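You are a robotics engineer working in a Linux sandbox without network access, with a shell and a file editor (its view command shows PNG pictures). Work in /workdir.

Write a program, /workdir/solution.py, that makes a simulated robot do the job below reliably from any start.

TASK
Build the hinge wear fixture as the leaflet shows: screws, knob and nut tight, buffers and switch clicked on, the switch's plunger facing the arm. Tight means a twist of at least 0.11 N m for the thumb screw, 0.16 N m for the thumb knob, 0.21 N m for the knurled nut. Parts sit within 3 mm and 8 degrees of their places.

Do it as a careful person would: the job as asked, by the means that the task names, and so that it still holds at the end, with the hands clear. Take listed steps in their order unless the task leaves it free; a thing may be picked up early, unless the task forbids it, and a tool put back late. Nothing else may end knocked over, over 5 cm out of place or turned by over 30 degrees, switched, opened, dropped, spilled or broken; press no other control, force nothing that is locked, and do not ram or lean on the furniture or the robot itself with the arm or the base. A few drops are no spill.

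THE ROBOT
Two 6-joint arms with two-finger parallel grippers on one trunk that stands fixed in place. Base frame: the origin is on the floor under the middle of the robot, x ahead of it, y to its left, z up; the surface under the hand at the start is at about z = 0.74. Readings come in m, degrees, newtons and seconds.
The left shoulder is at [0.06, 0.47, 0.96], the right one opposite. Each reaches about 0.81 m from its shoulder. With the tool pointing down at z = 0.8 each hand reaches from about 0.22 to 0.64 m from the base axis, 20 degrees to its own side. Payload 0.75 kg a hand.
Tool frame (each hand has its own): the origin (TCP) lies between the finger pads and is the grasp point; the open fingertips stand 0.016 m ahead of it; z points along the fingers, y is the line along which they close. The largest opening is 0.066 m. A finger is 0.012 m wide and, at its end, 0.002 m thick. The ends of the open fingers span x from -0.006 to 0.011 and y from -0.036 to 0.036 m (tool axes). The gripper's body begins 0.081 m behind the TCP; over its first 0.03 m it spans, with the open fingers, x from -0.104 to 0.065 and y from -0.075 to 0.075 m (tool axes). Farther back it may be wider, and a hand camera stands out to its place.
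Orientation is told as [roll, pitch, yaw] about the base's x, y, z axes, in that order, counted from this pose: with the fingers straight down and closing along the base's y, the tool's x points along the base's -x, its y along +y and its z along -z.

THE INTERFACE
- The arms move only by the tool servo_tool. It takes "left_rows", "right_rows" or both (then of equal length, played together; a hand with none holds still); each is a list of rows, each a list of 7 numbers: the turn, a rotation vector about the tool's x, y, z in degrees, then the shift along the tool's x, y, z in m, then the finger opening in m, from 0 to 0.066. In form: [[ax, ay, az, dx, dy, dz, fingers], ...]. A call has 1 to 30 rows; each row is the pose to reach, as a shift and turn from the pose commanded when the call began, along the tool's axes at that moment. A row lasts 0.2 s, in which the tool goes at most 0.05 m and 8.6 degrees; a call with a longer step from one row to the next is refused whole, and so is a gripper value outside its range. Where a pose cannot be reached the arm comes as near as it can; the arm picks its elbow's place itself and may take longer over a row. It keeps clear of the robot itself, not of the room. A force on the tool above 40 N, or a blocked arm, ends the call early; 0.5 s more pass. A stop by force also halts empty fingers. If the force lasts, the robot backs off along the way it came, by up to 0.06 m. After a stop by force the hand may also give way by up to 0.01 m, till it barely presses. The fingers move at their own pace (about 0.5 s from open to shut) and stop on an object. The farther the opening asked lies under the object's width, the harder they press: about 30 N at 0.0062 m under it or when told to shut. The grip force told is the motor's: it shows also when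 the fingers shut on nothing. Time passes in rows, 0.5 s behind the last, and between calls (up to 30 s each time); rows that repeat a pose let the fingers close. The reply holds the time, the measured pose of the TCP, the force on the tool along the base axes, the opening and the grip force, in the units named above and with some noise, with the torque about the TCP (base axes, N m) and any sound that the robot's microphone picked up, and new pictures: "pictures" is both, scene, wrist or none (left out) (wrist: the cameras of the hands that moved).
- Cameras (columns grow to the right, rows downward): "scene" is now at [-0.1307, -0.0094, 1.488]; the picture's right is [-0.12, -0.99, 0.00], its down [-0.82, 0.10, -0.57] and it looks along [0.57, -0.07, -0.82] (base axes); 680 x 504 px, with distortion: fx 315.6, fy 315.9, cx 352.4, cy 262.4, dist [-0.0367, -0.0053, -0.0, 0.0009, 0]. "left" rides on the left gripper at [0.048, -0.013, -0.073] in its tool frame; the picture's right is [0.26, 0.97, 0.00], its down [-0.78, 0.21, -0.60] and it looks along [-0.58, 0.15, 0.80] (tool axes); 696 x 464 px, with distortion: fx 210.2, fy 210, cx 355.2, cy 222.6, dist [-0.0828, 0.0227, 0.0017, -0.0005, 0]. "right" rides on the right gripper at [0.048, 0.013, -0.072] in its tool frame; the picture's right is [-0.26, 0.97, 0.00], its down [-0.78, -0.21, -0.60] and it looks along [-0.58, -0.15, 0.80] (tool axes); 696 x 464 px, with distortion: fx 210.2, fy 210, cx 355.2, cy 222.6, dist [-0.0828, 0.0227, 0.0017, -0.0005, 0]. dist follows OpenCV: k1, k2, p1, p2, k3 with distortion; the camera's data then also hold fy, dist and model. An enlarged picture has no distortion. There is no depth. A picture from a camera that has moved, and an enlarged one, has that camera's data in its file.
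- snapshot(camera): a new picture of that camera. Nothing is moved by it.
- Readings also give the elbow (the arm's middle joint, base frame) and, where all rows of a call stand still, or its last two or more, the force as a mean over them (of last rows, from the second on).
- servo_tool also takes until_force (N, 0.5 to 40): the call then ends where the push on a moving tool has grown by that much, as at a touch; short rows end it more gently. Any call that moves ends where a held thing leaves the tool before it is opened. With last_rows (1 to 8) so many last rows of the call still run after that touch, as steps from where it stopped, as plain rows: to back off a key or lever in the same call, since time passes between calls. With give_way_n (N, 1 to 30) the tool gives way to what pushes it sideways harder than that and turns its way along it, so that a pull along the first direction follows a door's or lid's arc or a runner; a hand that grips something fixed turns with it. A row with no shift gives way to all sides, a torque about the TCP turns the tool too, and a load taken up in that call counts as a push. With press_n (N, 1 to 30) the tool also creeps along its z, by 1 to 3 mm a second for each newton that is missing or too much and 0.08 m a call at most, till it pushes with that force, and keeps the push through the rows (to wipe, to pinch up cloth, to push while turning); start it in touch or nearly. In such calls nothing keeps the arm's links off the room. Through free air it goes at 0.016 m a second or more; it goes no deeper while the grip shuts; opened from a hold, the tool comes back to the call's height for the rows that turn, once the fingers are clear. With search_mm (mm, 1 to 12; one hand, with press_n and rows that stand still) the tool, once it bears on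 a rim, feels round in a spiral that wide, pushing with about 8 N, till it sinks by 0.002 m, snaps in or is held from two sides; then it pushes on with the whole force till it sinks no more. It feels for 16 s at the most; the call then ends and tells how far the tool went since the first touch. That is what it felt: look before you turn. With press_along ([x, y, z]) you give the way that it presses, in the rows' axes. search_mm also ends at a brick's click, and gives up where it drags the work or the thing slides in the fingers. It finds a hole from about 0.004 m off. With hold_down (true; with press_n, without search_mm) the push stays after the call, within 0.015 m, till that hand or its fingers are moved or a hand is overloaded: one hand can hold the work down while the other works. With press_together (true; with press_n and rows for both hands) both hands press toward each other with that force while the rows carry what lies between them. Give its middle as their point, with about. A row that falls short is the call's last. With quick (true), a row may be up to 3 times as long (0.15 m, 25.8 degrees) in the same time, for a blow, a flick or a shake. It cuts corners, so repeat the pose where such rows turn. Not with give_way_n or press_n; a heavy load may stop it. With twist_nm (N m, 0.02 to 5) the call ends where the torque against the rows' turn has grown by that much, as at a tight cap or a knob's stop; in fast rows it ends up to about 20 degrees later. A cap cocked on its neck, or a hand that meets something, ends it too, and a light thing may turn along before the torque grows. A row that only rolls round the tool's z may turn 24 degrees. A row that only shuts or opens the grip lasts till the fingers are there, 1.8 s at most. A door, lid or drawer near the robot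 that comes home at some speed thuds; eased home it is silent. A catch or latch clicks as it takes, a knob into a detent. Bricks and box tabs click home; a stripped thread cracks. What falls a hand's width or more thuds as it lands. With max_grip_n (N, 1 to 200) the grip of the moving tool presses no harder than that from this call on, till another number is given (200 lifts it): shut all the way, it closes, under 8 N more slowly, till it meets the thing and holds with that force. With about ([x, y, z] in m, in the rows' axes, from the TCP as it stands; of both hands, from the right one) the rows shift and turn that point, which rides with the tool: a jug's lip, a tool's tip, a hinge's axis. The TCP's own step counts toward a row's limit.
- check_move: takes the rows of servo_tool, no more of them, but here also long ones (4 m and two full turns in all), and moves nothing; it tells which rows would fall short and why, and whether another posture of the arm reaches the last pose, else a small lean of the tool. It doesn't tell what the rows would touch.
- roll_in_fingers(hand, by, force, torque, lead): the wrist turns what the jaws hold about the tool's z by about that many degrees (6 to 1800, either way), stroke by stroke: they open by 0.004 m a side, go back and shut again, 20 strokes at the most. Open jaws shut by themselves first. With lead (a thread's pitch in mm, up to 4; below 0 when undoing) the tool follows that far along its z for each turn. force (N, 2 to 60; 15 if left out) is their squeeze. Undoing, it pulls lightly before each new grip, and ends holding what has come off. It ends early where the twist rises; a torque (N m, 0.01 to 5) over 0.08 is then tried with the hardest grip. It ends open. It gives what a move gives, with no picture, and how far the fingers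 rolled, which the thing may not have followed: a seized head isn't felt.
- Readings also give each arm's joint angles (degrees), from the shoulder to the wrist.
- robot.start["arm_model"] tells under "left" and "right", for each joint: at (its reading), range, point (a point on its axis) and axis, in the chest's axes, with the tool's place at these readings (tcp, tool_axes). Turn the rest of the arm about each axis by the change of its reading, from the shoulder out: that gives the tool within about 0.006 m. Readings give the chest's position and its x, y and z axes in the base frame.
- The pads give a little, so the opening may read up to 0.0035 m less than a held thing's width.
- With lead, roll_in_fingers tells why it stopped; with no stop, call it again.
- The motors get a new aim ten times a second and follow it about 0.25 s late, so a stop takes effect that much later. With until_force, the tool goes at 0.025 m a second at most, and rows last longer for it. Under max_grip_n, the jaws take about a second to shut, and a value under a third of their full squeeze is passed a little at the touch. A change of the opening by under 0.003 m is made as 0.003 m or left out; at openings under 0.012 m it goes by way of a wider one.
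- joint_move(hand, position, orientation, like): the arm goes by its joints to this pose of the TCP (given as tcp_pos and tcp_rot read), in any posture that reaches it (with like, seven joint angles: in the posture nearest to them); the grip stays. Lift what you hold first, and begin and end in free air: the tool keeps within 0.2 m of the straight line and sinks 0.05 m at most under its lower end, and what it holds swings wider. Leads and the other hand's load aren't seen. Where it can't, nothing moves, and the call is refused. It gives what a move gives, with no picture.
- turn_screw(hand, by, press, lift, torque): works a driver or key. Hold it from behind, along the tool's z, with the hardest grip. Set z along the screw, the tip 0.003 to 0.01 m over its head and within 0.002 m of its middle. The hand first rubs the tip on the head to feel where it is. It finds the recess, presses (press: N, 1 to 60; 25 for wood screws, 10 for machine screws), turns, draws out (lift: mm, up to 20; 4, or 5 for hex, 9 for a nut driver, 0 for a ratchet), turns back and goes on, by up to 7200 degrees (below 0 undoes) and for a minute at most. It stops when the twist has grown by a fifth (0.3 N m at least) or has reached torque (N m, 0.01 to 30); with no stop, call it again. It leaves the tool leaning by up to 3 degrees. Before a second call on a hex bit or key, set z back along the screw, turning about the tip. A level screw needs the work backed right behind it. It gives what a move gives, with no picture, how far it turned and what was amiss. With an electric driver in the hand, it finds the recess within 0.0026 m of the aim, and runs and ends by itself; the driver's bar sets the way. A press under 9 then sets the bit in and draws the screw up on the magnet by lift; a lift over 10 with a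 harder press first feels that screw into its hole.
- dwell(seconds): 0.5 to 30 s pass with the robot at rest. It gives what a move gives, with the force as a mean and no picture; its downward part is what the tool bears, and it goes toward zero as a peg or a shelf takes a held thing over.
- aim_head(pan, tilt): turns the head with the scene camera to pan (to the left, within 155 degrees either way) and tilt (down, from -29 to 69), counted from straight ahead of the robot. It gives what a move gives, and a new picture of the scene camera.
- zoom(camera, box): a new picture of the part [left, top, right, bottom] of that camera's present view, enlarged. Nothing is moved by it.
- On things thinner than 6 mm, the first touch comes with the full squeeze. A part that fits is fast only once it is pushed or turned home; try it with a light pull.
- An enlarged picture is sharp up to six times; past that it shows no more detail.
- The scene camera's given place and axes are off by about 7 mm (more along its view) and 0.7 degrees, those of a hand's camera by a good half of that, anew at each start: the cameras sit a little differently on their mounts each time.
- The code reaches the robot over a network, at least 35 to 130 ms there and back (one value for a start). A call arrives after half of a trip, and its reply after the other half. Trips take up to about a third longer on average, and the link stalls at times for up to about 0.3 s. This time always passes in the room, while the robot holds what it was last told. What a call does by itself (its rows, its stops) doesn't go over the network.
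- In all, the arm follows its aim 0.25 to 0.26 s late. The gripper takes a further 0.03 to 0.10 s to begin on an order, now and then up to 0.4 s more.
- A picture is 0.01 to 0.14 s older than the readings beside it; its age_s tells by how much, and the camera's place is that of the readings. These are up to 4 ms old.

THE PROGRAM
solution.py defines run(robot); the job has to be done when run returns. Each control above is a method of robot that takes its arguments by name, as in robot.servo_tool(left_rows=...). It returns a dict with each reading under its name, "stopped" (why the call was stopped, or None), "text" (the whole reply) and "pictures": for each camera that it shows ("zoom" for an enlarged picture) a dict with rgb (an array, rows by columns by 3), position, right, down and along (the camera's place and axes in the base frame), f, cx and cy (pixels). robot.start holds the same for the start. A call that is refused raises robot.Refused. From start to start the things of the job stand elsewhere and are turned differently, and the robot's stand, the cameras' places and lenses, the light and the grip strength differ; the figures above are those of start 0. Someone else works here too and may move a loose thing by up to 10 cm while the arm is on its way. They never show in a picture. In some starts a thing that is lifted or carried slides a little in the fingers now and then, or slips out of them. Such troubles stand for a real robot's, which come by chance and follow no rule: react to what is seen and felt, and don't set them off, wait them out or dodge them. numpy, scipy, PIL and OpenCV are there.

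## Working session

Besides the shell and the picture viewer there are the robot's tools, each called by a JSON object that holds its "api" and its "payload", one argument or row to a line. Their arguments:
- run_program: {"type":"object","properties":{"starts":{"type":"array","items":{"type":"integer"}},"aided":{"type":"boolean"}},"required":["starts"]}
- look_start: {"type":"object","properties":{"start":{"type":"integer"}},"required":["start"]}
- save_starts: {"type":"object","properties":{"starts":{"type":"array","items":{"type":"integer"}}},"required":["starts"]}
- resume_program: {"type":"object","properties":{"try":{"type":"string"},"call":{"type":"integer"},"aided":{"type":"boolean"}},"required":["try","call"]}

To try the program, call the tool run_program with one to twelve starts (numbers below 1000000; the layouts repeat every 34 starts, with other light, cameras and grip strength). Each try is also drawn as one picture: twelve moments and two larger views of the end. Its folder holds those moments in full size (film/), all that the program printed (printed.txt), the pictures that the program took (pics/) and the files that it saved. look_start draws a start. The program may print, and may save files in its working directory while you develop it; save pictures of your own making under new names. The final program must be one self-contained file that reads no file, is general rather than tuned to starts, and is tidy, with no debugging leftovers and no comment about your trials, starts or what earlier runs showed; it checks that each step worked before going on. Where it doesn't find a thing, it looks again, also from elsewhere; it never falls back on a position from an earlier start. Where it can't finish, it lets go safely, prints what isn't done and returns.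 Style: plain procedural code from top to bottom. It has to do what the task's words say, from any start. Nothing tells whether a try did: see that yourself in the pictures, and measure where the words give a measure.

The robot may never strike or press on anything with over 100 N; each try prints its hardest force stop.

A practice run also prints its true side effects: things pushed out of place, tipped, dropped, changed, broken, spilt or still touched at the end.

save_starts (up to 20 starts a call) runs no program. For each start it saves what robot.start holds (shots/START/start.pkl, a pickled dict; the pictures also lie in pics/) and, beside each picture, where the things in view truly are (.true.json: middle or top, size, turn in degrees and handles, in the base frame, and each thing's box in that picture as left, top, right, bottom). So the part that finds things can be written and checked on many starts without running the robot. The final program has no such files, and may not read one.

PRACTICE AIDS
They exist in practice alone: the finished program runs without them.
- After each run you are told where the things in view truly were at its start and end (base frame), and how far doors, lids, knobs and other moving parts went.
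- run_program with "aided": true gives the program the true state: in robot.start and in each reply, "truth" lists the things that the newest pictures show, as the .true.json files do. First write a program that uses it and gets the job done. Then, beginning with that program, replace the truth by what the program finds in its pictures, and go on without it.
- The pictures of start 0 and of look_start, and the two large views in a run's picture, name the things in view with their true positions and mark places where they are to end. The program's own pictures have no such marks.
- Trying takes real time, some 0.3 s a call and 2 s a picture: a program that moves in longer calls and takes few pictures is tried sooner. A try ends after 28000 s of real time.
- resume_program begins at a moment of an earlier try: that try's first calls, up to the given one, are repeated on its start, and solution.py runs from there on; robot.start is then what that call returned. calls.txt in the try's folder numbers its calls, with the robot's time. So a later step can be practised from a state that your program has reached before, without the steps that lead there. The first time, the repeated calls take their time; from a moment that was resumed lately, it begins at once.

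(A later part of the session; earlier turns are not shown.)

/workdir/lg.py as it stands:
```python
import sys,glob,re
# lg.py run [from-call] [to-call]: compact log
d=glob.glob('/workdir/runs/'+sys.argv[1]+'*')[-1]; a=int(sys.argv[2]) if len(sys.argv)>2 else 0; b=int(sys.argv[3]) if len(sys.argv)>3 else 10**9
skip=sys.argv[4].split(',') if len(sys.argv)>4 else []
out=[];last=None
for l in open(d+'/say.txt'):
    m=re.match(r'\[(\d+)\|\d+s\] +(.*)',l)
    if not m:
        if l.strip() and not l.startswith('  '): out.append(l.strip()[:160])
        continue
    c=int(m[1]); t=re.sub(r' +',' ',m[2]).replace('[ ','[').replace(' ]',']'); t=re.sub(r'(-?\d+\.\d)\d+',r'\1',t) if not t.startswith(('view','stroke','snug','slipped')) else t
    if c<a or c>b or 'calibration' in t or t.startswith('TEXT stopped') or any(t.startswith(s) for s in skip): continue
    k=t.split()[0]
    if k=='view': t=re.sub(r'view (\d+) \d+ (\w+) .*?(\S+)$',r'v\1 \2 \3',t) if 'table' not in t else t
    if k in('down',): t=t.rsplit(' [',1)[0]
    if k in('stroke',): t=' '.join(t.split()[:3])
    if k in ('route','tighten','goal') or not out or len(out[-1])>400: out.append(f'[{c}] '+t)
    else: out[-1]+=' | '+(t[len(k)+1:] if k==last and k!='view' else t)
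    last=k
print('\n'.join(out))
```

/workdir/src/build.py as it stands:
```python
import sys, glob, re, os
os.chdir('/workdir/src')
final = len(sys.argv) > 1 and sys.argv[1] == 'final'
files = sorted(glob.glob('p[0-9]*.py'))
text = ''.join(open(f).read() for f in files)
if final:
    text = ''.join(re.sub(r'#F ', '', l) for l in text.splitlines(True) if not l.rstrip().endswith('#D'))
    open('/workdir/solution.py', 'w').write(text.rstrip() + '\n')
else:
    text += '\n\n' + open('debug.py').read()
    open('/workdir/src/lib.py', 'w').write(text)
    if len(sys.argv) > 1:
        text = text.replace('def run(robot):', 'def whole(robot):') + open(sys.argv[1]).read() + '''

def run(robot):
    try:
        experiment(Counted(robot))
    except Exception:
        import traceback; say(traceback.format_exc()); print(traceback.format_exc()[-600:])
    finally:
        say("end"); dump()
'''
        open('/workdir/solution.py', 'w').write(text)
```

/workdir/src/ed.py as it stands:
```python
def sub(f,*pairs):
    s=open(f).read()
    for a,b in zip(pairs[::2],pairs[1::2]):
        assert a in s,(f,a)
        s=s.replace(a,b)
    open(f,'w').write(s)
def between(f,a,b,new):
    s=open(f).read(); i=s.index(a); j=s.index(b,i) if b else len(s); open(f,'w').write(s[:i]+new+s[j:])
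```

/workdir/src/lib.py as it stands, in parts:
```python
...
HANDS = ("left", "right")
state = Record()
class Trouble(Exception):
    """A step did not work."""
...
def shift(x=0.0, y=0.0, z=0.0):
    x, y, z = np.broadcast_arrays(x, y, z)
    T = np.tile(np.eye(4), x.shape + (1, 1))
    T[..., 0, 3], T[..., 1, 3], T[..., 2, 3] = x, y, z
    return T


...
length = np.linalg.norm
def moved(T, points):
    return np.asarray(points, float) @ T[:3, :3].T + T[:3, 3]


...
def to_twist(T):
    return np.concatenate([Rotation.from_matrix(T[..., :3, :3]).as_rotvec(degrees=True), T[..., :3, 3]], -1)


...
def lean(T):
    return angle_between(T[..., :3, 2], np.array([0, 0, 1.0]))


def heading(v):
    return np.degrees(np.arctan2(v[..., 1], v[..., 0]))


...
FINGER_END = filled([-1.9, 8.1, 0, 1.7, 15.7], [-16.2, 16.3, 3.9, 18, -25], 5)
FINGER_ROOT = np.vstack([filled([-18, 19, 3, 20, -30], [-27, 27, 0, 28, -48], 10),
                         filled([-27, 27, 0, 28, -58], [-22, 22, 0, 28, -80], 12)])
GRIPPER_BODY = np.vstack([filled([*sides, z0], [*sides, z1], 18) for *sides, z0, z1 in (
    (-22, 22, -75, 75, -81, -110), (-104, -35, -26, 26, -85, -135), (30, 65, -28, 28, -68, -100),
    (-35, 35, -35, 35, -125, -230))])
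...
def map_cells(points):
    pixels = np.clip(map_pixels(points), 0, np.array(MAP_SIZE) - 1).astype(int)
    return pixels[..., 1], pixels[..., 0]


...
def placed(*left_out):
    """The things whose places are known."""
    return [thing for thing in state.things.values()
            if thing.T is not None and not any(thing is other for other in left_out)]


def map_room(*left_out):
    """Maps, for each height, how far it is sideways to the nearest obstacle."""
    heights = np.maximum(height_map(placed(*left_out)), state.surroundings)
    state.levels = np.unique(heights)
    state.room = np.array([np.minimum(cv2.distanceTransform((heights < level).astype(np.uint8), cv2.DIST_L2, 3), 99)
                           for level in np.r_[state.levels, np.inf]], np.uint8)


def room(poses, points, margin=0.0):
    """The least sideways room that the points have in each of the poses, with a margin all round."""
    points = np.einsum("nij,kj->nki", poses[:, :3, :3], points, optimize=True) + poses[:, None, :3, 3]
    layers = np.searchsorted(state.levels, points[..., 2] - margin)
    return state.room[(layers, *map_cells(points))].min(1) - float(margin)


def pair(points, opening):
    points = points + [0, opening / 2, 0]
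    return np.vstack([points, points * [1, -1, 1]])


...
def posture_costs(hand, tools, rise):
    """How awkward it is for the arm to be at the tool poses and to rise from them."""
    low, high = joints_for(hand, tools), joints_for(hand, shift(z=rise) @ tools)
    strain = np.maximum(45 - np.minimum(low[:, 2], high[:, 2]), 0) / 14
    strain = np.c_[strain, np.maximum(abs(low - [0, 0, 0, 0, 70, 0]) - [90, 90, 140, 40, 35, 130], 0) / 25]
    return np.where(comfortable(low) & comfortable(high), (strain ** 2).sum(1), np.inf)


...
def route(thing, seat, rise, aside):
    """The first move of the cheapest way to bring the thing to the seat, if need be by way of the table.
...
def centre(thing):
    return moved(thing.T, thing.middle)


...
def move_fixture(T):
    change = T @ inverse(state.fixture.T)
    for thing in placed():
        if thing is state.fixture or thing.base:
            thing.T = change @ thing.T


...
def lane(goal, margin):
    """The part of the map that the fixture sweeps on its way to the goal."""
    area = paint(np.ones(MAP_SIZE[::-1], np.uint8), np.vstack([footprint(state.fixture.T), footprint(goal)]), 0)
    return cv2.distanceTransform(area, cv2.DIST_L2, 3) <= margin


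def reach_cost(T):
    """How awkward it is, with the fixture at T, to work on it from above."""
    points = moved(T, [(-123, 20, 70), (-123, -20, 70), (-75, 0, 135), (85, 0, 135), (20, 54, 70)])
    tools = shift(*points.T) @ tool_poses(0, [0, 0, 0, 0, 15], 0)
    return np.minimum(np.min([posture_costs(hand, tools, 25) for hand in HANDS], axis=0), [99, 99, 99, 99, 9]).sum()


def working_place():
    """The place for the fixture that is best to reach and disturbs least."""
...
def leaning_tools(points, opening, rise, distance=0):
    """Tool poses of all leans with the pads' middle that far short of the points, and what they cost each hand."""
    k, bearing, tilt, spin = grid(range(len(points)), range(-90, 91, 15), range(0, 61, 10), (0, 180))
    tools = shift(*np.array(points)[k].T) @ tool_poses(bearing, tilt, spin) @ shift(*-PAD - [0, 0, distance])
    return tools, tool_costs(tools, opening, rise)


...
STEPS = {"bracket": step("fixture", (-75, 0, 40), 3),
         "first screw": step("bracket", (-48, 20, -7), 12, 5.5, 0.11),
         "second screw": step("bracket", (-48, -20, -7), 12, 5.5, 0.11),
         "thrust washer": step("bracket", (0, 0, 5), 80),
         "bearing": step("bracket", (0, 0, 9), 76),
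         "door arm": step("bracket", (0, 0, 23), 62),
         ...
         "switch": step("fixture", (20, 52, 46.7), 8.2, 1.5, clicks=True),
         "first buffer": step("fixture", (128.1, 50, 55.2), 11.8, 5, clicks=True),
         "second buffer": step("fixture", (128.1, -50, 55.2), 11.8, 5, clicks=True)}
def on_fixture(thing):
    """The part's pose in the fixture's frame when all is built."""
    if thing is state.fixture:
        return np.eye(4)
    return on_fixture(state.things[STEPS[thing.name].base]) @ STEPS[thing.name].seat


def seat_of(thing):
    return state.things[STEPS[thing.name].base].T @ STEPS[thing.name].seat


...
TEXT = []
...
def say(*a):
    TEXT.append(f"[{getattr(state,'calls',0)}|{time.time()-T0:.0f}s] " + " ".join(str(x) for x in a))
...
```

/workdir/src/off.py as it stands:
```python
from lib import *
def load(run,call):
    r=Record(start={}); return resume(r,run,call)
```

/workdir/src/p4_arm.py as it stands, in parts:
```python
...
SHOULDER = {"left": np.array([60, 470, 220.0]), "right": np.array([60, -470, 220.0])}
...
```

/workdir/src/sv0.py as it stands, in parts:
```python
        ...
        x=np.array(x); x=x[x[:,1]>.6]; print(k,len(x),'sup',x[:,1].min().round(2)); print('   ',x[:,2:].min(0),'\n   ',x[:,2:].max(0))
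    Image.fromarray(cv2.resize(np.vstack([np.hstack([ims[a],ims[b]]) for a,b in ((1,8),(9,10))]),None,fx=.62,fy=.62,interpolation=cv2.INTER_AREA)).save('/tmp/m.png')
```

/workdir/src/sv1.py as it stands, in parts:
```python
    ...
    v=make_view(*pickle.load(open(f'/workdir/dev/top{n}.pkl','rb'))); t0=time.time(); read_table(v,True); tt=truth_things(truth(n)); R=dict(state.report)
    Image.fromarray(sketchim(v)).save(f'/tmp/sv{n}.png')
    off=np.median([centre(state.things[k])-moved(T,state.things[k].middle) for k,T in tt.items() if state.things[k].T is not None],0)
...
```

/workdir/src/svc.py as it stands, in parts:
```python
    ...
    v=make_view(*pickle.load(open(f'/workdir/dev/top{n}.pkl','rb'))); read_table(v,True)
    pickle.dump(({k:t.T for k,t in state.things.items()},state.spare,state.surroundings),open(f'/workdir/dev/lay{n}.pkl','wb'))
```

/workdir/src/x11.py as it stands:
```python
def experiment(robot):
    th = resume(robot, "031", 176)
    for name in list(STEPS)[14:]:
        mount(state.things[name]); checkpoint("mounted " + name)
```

```bash
cd /workdir; python lg.py 032 | cut -c1-1100 | grep -v "^.....truth"; grep "view" runs/032*/say.txt | cut -c1-80 | tr '\n' ';'
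```

```text
[178] v1 spot 0.97/190 | spot [0.7 0.4 -1.9] [-0.1 -0.0 -0.4] at [483.0 -24.1 59.9] 0.0 | settle [1.1 0.1 1.0] | [-1.4 -2.7 -4.6] | [1.2 2.0 1.4] | [-0.9 -1.9 -2.7] | [-0.4 1.0 2.6] | press 4 [-0.4 -0.1 -0.2] [-5.5, -8.2, 7.9] False | 8 [-1.2 0.2 -0.6] [-7.5, -10.4, 11.5] False | TEXT heard: snap | press 12 [-0.3 -0.3 -1.3] [-4.8, -6.4, 14.4] True | v2 seat 0.92/306 | fixture [0.4 0.0 0.1] [0.0 -0. -0.0]
[196] v3 check 0.99/152 | check switch [-0.9 -0.0 -0.0 -0.0 -0.0 -1.4] | checkpoint mounted switch 196 | truth [('count switch', [46, 73], 60, 0)]
[196] route first buffer right final tilt 0.0 0.0 grip [0. 0. 11.] costs [0. 0.4 0.] | v4 spot 0.93/163 | spot [0.2 0.2 0.7] [-0. 0. -0.] at [367.5 -228.2 11.5] 0.0 | v5 spot 0.85/229 | spot [-0.2 -0.0 -0.8] [0. 0. 0.] at [367.2 -228.3 10.7] 0.0 | settle [0.8 0.2 0.8] | v6 hold 0.90/201 | hold gap 20.9 turn [-0.2 0.1 0.0] shift [-0.2 -0.1 -0.6] | checkpoint fetched first buffer 205 | v7 hold 0.86/200
[208] hold gap 20.9 turn [-0.0 0. 0.0] shift [0.0 0.0 -0.0] | v8 seat 0.86/317 | fixture [0.2 -0.2 0.5] [0.1 0.0 -0.1] | v9 seat 0.72/424 | base [0.0 0.3 -0.2] | settle [-1.6 -0.4 -1.7] | [-0.1 0.2 0.2] | down 6.8 [-0.0 0.2 8.1] | 1 [0.1 0.4 2.3] | checkpoint on first buffer 217 | v10 seat 0.90/318 | fixture [-0.1 0.0 -0.0] [-0.0 -0.0 0.2] | v11 check 0.82/205 | check first buffer [-0.0 -0.0 0.0 0.1 0.0 1.9]
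[222] checkpoint put first buffer 222 | v12 spot 0.84/197 | spot [-0. -0.3 1.8] [-0.2 -0.0 -0.] at [477.6 -132.6 67.9] 0.0 | settle [-0.2 0.2 0.2] | press 4 [0.0 0.4 1.2] [7.4, 6.5, 10.5] False | 8 [-0.0 0.3 1.3] [7.8, 6.3, 15.2] False | TEXT heard: snap | press 12 [-0.5 0.1 0.4] [7.3, 5.7, 16.1] True | v13 seat 0.93/379 | fixture [-0.1 -0.2 -0.3] [-0.1 0.0 -0.1] | v14 check 0.88/178 | check first buffer [0.0 0.0 0. 0.1 -0.0 0.5]
[234] checkpoint mounted first buffer 234 | truth [('count switch', [46, 73], 60, 0)]
[234] route second buffer right final tilt 0.0 0.0 grip [0. 0. 11.] costs [0. 0.7 0.] | v15 spot 0.96/163 | spot [0.0 0.2 0.0] [-0. -0. -0.] at [320.0 -179.0 10.8] 0.0 | v16 spot 0.91/231 | spot [0.3 -0.2 -0.1] [0. 0. 0.] at [320.3 -179.2 10.7] 0.0 | settle [-0.2 -0.8 0.0] | v17 hold 0.85/197 | hold gap 21.1 turn [-0.2 0.1 0.] shift [-0.1 -0.1 0.1] | checkpoint fetched second buffer 243 | v18 hold 0.92/197
[246] hold gap 21.1 turn [-0.0 0.0 0.0] shift [-0.0 -0. 0.] | v19 seat 0.94/290 | fixture [0.0 0.0 0.6] [0.0 0.1 0.0] | v20 seat 0.88/203 | base [0.1 -0.2 -0.2] | settle [-0.8 -0.4 1.1] | [-0.1 -0.3 -0.2] | down 6.8 [0.0 -0.3 6.8] | 1 [0.0 -0.0 1.4] | checkpoint on second buffer 255 | v21 seat 0.92/256 | fixture [-0.7 0.4 -0.1] [-0.0 -0.1 0.0] | v22 check 0.84/208 | check second buffer [0.0 0.0 0.0 0.2 0.5 1.6]
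[260] checkpoint put second buffer 260 | v23 spot 0.82/198 | spot [0.6 -0.0 1.7] [-0.0 -0.0 -0.] at [377.9 -124.4 67.9] 0.0 | settle [-0.7 -0.0 0.7] | [0.0 -1.2 0.0] | [-0.0 0.3 0.4] | press 4 [0.0 0.4 1.3] [5.5, 6.9, 9.6] False | 8 [-0.1 0.2 1.3] [3.7, 4.7, 12.3] False | TEXT heard: snap | press 12 [-0.6 0.2 0.5] [1.0, 1.7, 12.6] True | v24 seat 0.93/293 | fixture [0.6 0.3 -0.5] [0.1 -0.0 -0.0] | v25 check 0.83/184
[277] check second buffer [-0.0 -0.0 0. 0.3 -0.0 0.9] | checkpoint mounted second buffer 277 | truth [('count switch', [46, 73], 60, 0)] | end
[178|118s] view 1 178 spot switch 0.97/190;[195|134s] view 2 195 seat fixture 0.92/306;[196|134s] view 3 196 check switch 0.99/152;[198|137s] view 4 198 spot first buffer 0.93/163;[200|139s] view 5 200 spot first buffer 0.85/229;[205|144s] view 6 205 hold first buffer 0.90/201;[208|149s] view 7 208 hold first buffer 0.86/200;[209|149s] view 8 209 seat fixture 0.86/317;[210|150s] view 9 210 seat fixture 0.72/424;[221|163s] view 10 221 seat fixture 0.90/318;[222|164s] view 11 222 check first buffer 0.82/205;[224|168s] view 12 224 spot first buffer 0.84/197;[233|177s] view 13 233 seat fixture 0.93/379;[234|178s] view 14 234 check first buffer 0.88/178;[236|181s] view 15 236 spot second buffer 0.96/163;[238|183s] view 16 238 spot second buffer 0.91/231;[243|188s] view 17 243 hold second buffer 0.85/197;[246|193s] view 18 246 hold second buffer 0.92/197;[247|194s] view 19 247 seat fixture 0.94/290;[248|194s] view 20 248 seat fixture 0.88/203;[259|205s] view 21 259 seat fixture 0.92/256;[260|206s] view 22 260 check second buffer 0.84/208;[263|211s] view 23 263 spot second buffer 0.82/198;[276|224s] view 24 276 seat fixture 0.93/293;[277|225s] view 25 277 check second buffer 0.83/184;
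```

```bash
cd /workdir/src; python - <<'E'
from ed import *
sub('p9_job.py','55.2), 11.8, 5, clicks','55.2), 11.8, 1.5, clicks')
E
python build.py x11.py; cat > dry.py <<'E'
from off import *
import lib
N=[0,1,2,3,4,5,7,8,12,13,17,18]
def dfetch(thing,seat,rise,aside=False):
    for _ in range(7):
        m=route(thing,seat,rise,aside)
        if not m.final: thing.T=m.place
        if m.final or aside: return m
    raise Trouble('loop')
for n in [int(a) for a in sys.argv[1:]] or N:
    load('031',114); t0=time.time()
    for a in state.arms.values(): a.errors*=0
    Ts,state.spare,state.surroundings=pickle.load(open(f'/workdir/dev/lay{n}.pkl','rb')); spare=state.spare.copy()
    for k,t in state.things.items(): t.T,t.base=Ts[k],None
    TEXT.clear()
    try:
        goal=working_place(); F=state.fixture
        print(n,'from',to_twist(F.T)[2:5].round(),round(reach_cost(F.T),1),'to',to_twist(goal)[2:5].round(),round(reach_cost(goal),1))
        if reach_cost(F.T)>=reach_cost(goal)+3:
            state.spare[lane(goal,15)]=0; swept=lane(goal,10)
            for t in sorted([t for t in placed() if t.width and swept[map_cells(moved(t.T,t.cloud))].any()],key=lambda t:-t.height):
                dfetch(t,goal@on_fixture(t),60,True)
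            map_room()
            near=-np.sign(F.T[0,1]); hook,grip=HANDS if near<0 else HANDS[::-1]
            spots={hook:[(-122,-near*y,27) for y in range(36,60,2)],grip:[(128.1,near*50,44)]}
            for hand in (grip,hook):
                way=(moved(goal,spots[hand][0])-moved(F.T,spots[hand][0]))*[1,1,0]
                ch,c=leaning_tools(moved(F.T,spots[hand]),1 if hand==hook else 32,50)
                c=c+posture_costs(hand,shift(*way)@ch,50)
                c+= 0 if hand==hook else 30*(1-abs(ch[:,0,1]))
                c=c[HANDS.index(hand)]; say('route','pull',hand,'hook' if hand==hook else 'grip',c.min().round(1),(180-lean(ch[c.argmin()])).round())
            move_fixture(goal); state.spare=spare
        for name,task in STEPS.items():
            t=state.things[name]
            dfetch(t,shift(z=max(task.stop,3))@seat_of(t),task.depth+20-task.stop)
            t.base=state.things[task.base]; t.T=seat_of(t)
    except Trouble as e: say('route TROUBLE',e)
    import re
    out=[]
    for l in TEXT:
        l=l.split('route ')[1]; l=re.sub(r'grip \[.*?\] costs','',l); l=re.sub(r'\s+',' ',l).replace('tilt ','').replace('.0 ',' ')
        nums=[float(x) for x in re.findall(r'[\d.]+',l.split('[')[-1])] if 'pull' not in l and 'TROUBLE' not in l else [9]
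        if 'final' not in l or max(nums)>2: out.append(l)
    print('   ',' | '.join(out),round(time.time()-t0),flush=True)
E
(python dry.py 0 1 2 3 4 5 > /tmp/d1.txt 2>&1 &); python dry.py 7 8 12 13 17 18 > /tmp/d2.txt 2>&1; sleep 20; cat /tmp/d1.txt /tmp/d2.txt
```

```text
0 from [-90. 505.  -0.] 207.1 to [-90. 430.   0.] 0.2
    door arm right [ 600. -215. 0.] 15 15 [0.14 0.14 8.02] | pull right grip 1.8 0.0 | pull left hook 1.3 30.0 | bracket left [640.95 291. 0. ] 30 30 [0.56 0.56 6.46] | first screw left final 30 60 [2.67 2.67 0. ] | second screw left final 30 60 [0.65 3.17 0. ] | switch right final 15 15 [0.14 3.75 0. ] 10
1 from [-87. 626.  77.] 405.0 to [-90. 410.  70.] 0.3
    door arm left [540. 275. 0.] 0 0 [0.02 0. 8.23] | sleeve left [480. 260. 0.] 0 0 [0. 0. 6.37] | knob left [620. 400. 0.] 0 0 [0.01 0. 7.12] | nut right [ 440. -120. 0.] 20 20 [0.69 0.25 6.82] | bearing left [420. 260. 0.] 0 0 [0. 0. 6.3] | silver disc right [ 400. -180. 0.] 0 0 [0. 0. 6.65] | pull right grip 3.5 30.0 | pull left hook 2.6 30.0 | first screw left final 30 60 [1.19 2.32 0. ] | second screw left [367.88 607. 9.5 ] 0 0 [ 0.06 0. 12.48] | second screw left final 30 60 [0.56 3.28 0. ] | switch right [ 362.5 -204.33 0. ] 15 15 [ 0.22 0.14 20.07] | switch left [537.5 135.67 0. ] 45 45 [2.5 1.59 7.77] 14
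2 from [-95. 589.  49.] 405.0 to [-90. 430.  50.] 0.2
    door arm left [320. 15. 0.] 15 15 [0.26 0.14 6.5 ] | first screw right [334. -60. 9.5] 15 15 [ 0.14 0.14 11.55] | knob left [520. 440. 0.] 0 0 [0.27 0. 7.6 ] | gold disc right [ 380. -140. 0.] 0 0 [0. 0. 6.3] | pull right grip 1.6 20.0 | pull left hook inf 0.0 | first screw left final 30 60 [0.56 2.43 0. ] | second screw left [373. 612.12 9.5 ] 15 15 [ 0.14 0.14 12.26] | second screw left final 30 60 [0.56 3.24 0. ] | door arm left final 0 0 [2.78 0.29 0. ] | TROUBLE there is no way to take the bush to its place 9
3 from [-90. 505. -50.] 207.1 to [-90. 410. -50.] 0.0
    door arm right [ 473.61 -362.5 0. ] 0 0 [0. 0. 7.27] | first buffer right [ 420. -400. 0.] 0 0 [0. 0. 6.89] | pull right grip 1.8 0.0 | pull left hook 0.6 30.0 | first screw left final 30 60 [0.56 2.67 0. ] | second screw left final 30 60 [2.21 2.89 0. ] 7
4 from [ 90. 560.  63.] 396.0 to [ 90. 410.  60.] 0.3
    door arm left [597.5 406.39 0. ] 15 15 [0.14 0.14 7.24] | switch left [380. 605. 0.] 0 0 [0. 0. 7.91] | nut left [540. 260. 0.] 15 15 [0.14 0.14 7.39] | gold disc right [ 480. -180. 0.] 0 0 [0. 0. 8.77] | pull left grip 1.8 0.0 | pull right hook 4.4 40.0 | bracket left final 45 45 [2.14 2.17 0. ] | first screw left final 30 60 [0.73 3.58 0. ] | second screw left final 30 60 [0.56 4.9 0. ] | thrust washer left final 15 15 [0.14 5.84 0. ] | top washer left final 15 15 [0.84 2.62 0. ] | first buffer right final 45 45 [1.4 2.21 0. ] | second buffer right [560. 0. 0.] 30 30 [0.56 0.62 8.94] 9
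5 from [-90. 505.  -0.] 207.1 to [-90. 430.   0.] 0.2
    door arm right [ 542.5 -373.61 0. ] 0 0 [0.05 0.03 7.32] | black disc right [ 380. -200. 0.] 0 0 [0. 0. 6.8] | pull right grip 1.8 0.0 | pull left hook 0.2 10.0 | TROUBLE there is no way to take the first screw to its place 2
7 from [102. 571.  50.] 396.0 to [ 90. 410.  50.] 0.0
    door arm left [693.61 477.5 0. ] 0 0 [0. 0. 7.69] | black disc right [ 360. -160. 0.] 0 0 [0. 0. 8.23] | gold disc left [320. 240. 0.] 15 15 [0.14 0.14 7.1 ] | pull left grip 1.4 0.0 | pull right hook inf 0.0 | first screw right final 30 60 [0.71 2.45 0. ] | TROUBLE there is no way to take the second screw to its place 5
8 from [ 93. 622.  51.] 405.0 to [ 90. 410.  50.] 0.0
    door arm left [573.61 642.5 0. ] 0 0 [0. 0. 8.12] | switch right [ 482.5 -144.33 0. ] 0 0 [0. 0. 7.4] | bearing left [620. 380. 0.] 0 0 [0. 0. 7.26] | pull left grip 1.4 10.0 | pull right hook inf 0.0 | first screw left final 30 60 [0.96 3.47 0. ] | second screw left final 30 60 [0.56 4.77 0. ] | thrust washer left final 15 15 [0.14 5.84 0. ] | top washer left final 15 15 [0.84 2.73 0. ] | second buffer right [540. 0. 0.] 30 30 [0.56 0.59 8.55] 9
12 from [ 80. 575.  71.] 396.0 to [ 90. 400.  60.] 0.1
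    door arm left [685. 420. 0.] 0 0 [0. 0. 7.5] | pull left grip 1.8 0.0 | pull right hook 2.6 40.0 | first screw left final 30 60 [10.1 3.72 0. ] | second screw left final 30 60 [1.92 7.07 0. ] | thrust washer left final 15 15 [0.14 5.84 0. ] | top washer left final 15 15 [0.84 2.62 0. ] | first buffer right final 45 45 [2.12 2.06 0. ] | second buffer right [520. 0. 0.] 20 20 [0.25 0.55 8.55] 8
13 from [-90. 605. -50.] 405.0 to [-90. 450. -30.] 0.5
    door arm right [ 420. -545. 0.] 0 0 [0. 0. 7.37] | switch right [ 420. -235. 0.] 0 0 [0. 0. 6.5] | bush left [580. 220. 0.] 0 0 [0. 0. 6.82] | pull right grip 1.8 0.0 | pull left hook inf 0.0 | TROUBLE there is no way to take the first screw to its place 4
17 from [-90. 505.  50.] 108.0 to [-90. 430.  50.] 0.2
    door arm left [320. -25. 0.] 15 15 [0.61 0.14 6.46] | bearing left [440. 260. 0.] 0 0 [0. 0. 6.35] | pull right grip 1.8 0.0 | pull left hook 0.1 0.0 | first screw left final 30 60 [0.56 2.43 0. ] | second screw left [540. 206. 9.5] 30 30 [ 0.56 0.92 12.17] | second screw left final 30 60 [0.56 3.24 0. ] | door arm left final 0 0 [2.78 0.29 0. ] | sleeve left final 30 60 [1.26 3.77 0. ] | switch right [ 322.5 -144.33 0. ] 0 0 [ 0.44 0. 18.14] | switch left [562.5 115.67 0. ] 30 30 [ 0.56 0.59 10.84] | switch left final 15 15 [0.14 3.51 0. ] 9
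18 from [-78. 562.  57.] 207.0 to [-90. 430.  50.] 0.2
    door arm left [320. -85. 0.] 0 0 [0. 0. 6.25] | nut right [ 420. -140. 0.] 0 0 [0. 0. 6.51] | pull right grip 1.6 20.0 | pull left hook 0.1 10.0 | first screw left final 30 60 [0.56 2.43 0. ] | second screw left [466. 500. 9.5] 0 0 [ 4. 0. 12.12] | second screw left final 30 60 [0.56 3.24 0. ] | door arm left final 0 0 [2.78 0.29 0. ] | switch right [ 322.5 -144.33 0. ] 0 0 [ 0. 0. 18.37] | switch left [560. 195. 0.] 30 30 [ 0.56 0.56 11.05] | switch left final 15 15 [0.14 3.51 0. ] 10
```

```bash
cd /workdir/src; cat > lay.py <<'E'
from off import *
def layout(n):
    load('031',114)
    for a in state.arms.values(): a.errors*=0
    Ts,state.spare,state.surroundings=pickle.load(open(f'/workdir/dev/lay{n}.pkl','rb'))
    for k,t in state.things.items(): t.T,t.base=Ts[k],None
    return state.things
E
cat > t.py <<'E'
from lay import *
for n in (2,7,8,13,1,12):
    th=layout(n); F=state.fixture; goal=working_place(); map_room()
    near=-np.sign(F.T[0,1]); hand='left' if near<0 else 'right'
    spots=[(-122,-near*y,27) for y in range(36,60,2)]
    way=(moved(goal,spots[0])-moved(F.T,spots[0]))*[1,1,0]
    ch,c=leaning_tools(moved(F.T,spots),0,50)
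    a=posture_costs(hand,ch,50); b=posture_costs(hand,shift(*way)@ch,50); lev=np.isfinite(c[HANDS.index(hand)])
    r=[room(ch,pair(FINGER_END,1)),room(ch,pair(FINGER_ROOT,1),2),room(ch,GRIPPER_BODY,7)]
    ok=np.isfinite(a+b)
    print(n,hand,moved(F.T,spots[0]),'start ok',np.isfinite(a).sum(),'both',ok.sum(),'tilts',np.unique((180-lean(ch[ok])).round()),'free',[int((ok&(x>=1)).sum()) for x in r],'all',(ok&(np.min(r,0)>=1)).sum())
for n,name in ((5,'first screw'),(7,'second screw'),(13,'first screw'),(2,'bush')):
    th=layout(n); t=th[name]; print(n,name,centre(t),lean(t.T).round(),heading(t.T[:3,2]).round(),[round(length(centre(t)[:2]-SHOULDER[h][:2])) for h in HANDS])
ims=[cv2.resize(np.array(Image.open(f'/tmp/sv{n}.png'))[40:640,100:1420],None,fx=.5,fy=.5,interpolation=cv2.INTER_AREA) for n in (2,5,7,8,13,1)]
Image.fromarray(np.vstack([np.hstack(ims[i:i+2]) for i in (0,2,4)])).save('/tmp/m.png')
E
python t.py
```

```text
2 left [635.6  167.43  27.  ] start ok 634 both 446 tilts [20. 30. 40. 50. 60.] free [24, 328, 206] all 0
7 right [631.76 -61.8   27.  ] start ok 272 both 102 tilts [40. 50. 60.] free [0, 32, 38] all 0
8 right [664.18 -68.97  27.  ] start ok 156 both 42 tilts [40. 50. 60.] free [0, 2, 8] all 0
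13 left [641.02  72.01  27.  ] start ok 270 both 103 tilts [40. 50. 60.] free [0, 49, 51] all 0
1 left [655.57 200.76  27.  ] start ok 585 both 356 tilts [20. 30. 40. 50. 60.] free [29, 226, 174] all 12
12 right [589.3  -55.39  27.  ] start ok 457 both 332 tilts [30. 40. 50. 60.] free [56, 221, 207] all 34
5 first screw [629.17 180.98  10.  ] 90.0 -122.0 [638, 865]
7 second screw [315.62 379.37  14.  ] 180.0 -13.0 [271, 887]
13 first screw [653.44 292.29  10.  ] 90.0 69.0 [619, 966]
2 bush [496.37 380.39   9.  ] 180.0 142.0 [445, 956]
```

View /tmp/m.png

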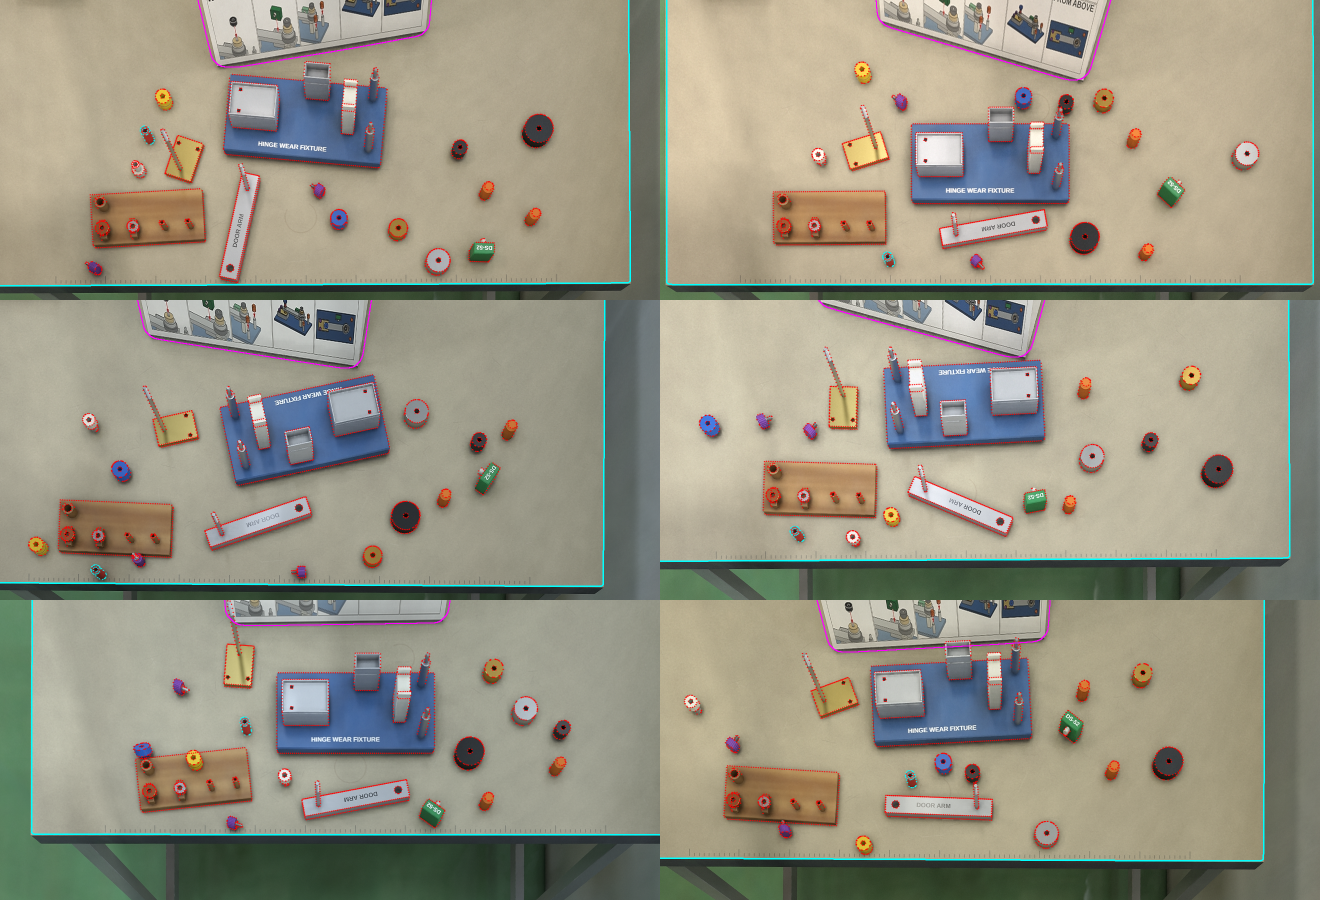

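```bash
cd /workdir/src; grep -n "opening_for\|\.width" p*.py | cut -c1-170
```

```text
p6_plan.py:96:    points = np.vstack([pair(np.vstack([FINGER_END, FINGER_ROOT]), thing.width + 9), GRIPPER_BODY])
p6_plan.py:103:def opening_for(thing, spare):
p6_plan.py:104:    return min(thing.width + spare, FULL_OPENING)
p6_plan.py:117:    return shift(z=thing.width / 2) @ turn("y", 90) @ shift(z=-thing.middle[2])
p6_plan.py:124:    spots = spots[(reach > 340) & (reach < 700) & (room(spots, np.array([[0, 0, 1.0]])) > 25 + min(thing.width, 40) / 2)]
p6_plan.py:154:    first, first_tools = holds(thing, thing.T[None], choices, opening_for(thing, 10), 45)
p6_plan.py:155:    last, last_tools = holds(thing, ends, choices, 0 if aside else opening_for(thing, 6), rise)
p6_plan.py:160:        more, more_tools = holds(thing, spots, choices, opening_for(thing, 10), 45)
p7_survey.py:106:        numbers[near & (coloured(numbers, colour) | (k > 0) | (thing.width > 0))] = TAKEN
p7_survey.py:202:        if not thing.width:
p8_handle.py:115:    if abs(arm.gap - thing.width + 1.5) > 3.5:
p8_handle.py:149:    opening = opening_for(thing, 10 + np.clip(gripper_room(tool[None], opening_for(thing, 10))[0] - 3, 0, 8))
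p8_handle.py:178:    set_opening(hand, opening_for(thing, 7))
p9_job.py:103:                   if thing.width and not thing.base and swept[map_cells(moved(thing.T, thing.cloud))].any()]
p9_job.py:220:    hand, tool = cheapest(tools, tool_costs(tools, opening_for(door_arm, 12), 60))
p9_job.py:221:    state.arms[hand].opening = opening_for(door_arm, 16)
p9_job.py:231:    set_opening(hand, opening_for(door_arm, 12))
p9_job.py:272:    opening, spins = opening_for(thing, 7), np.arange(-150, 151, 5)
p9_job.py:297:        if abs(arm.gap - thing.width + 1.5) > 3.5:
p9_job.py:395:        elif arm.held and abs(arm.gap - arm.held.width + 1.5) < 3.5:
```

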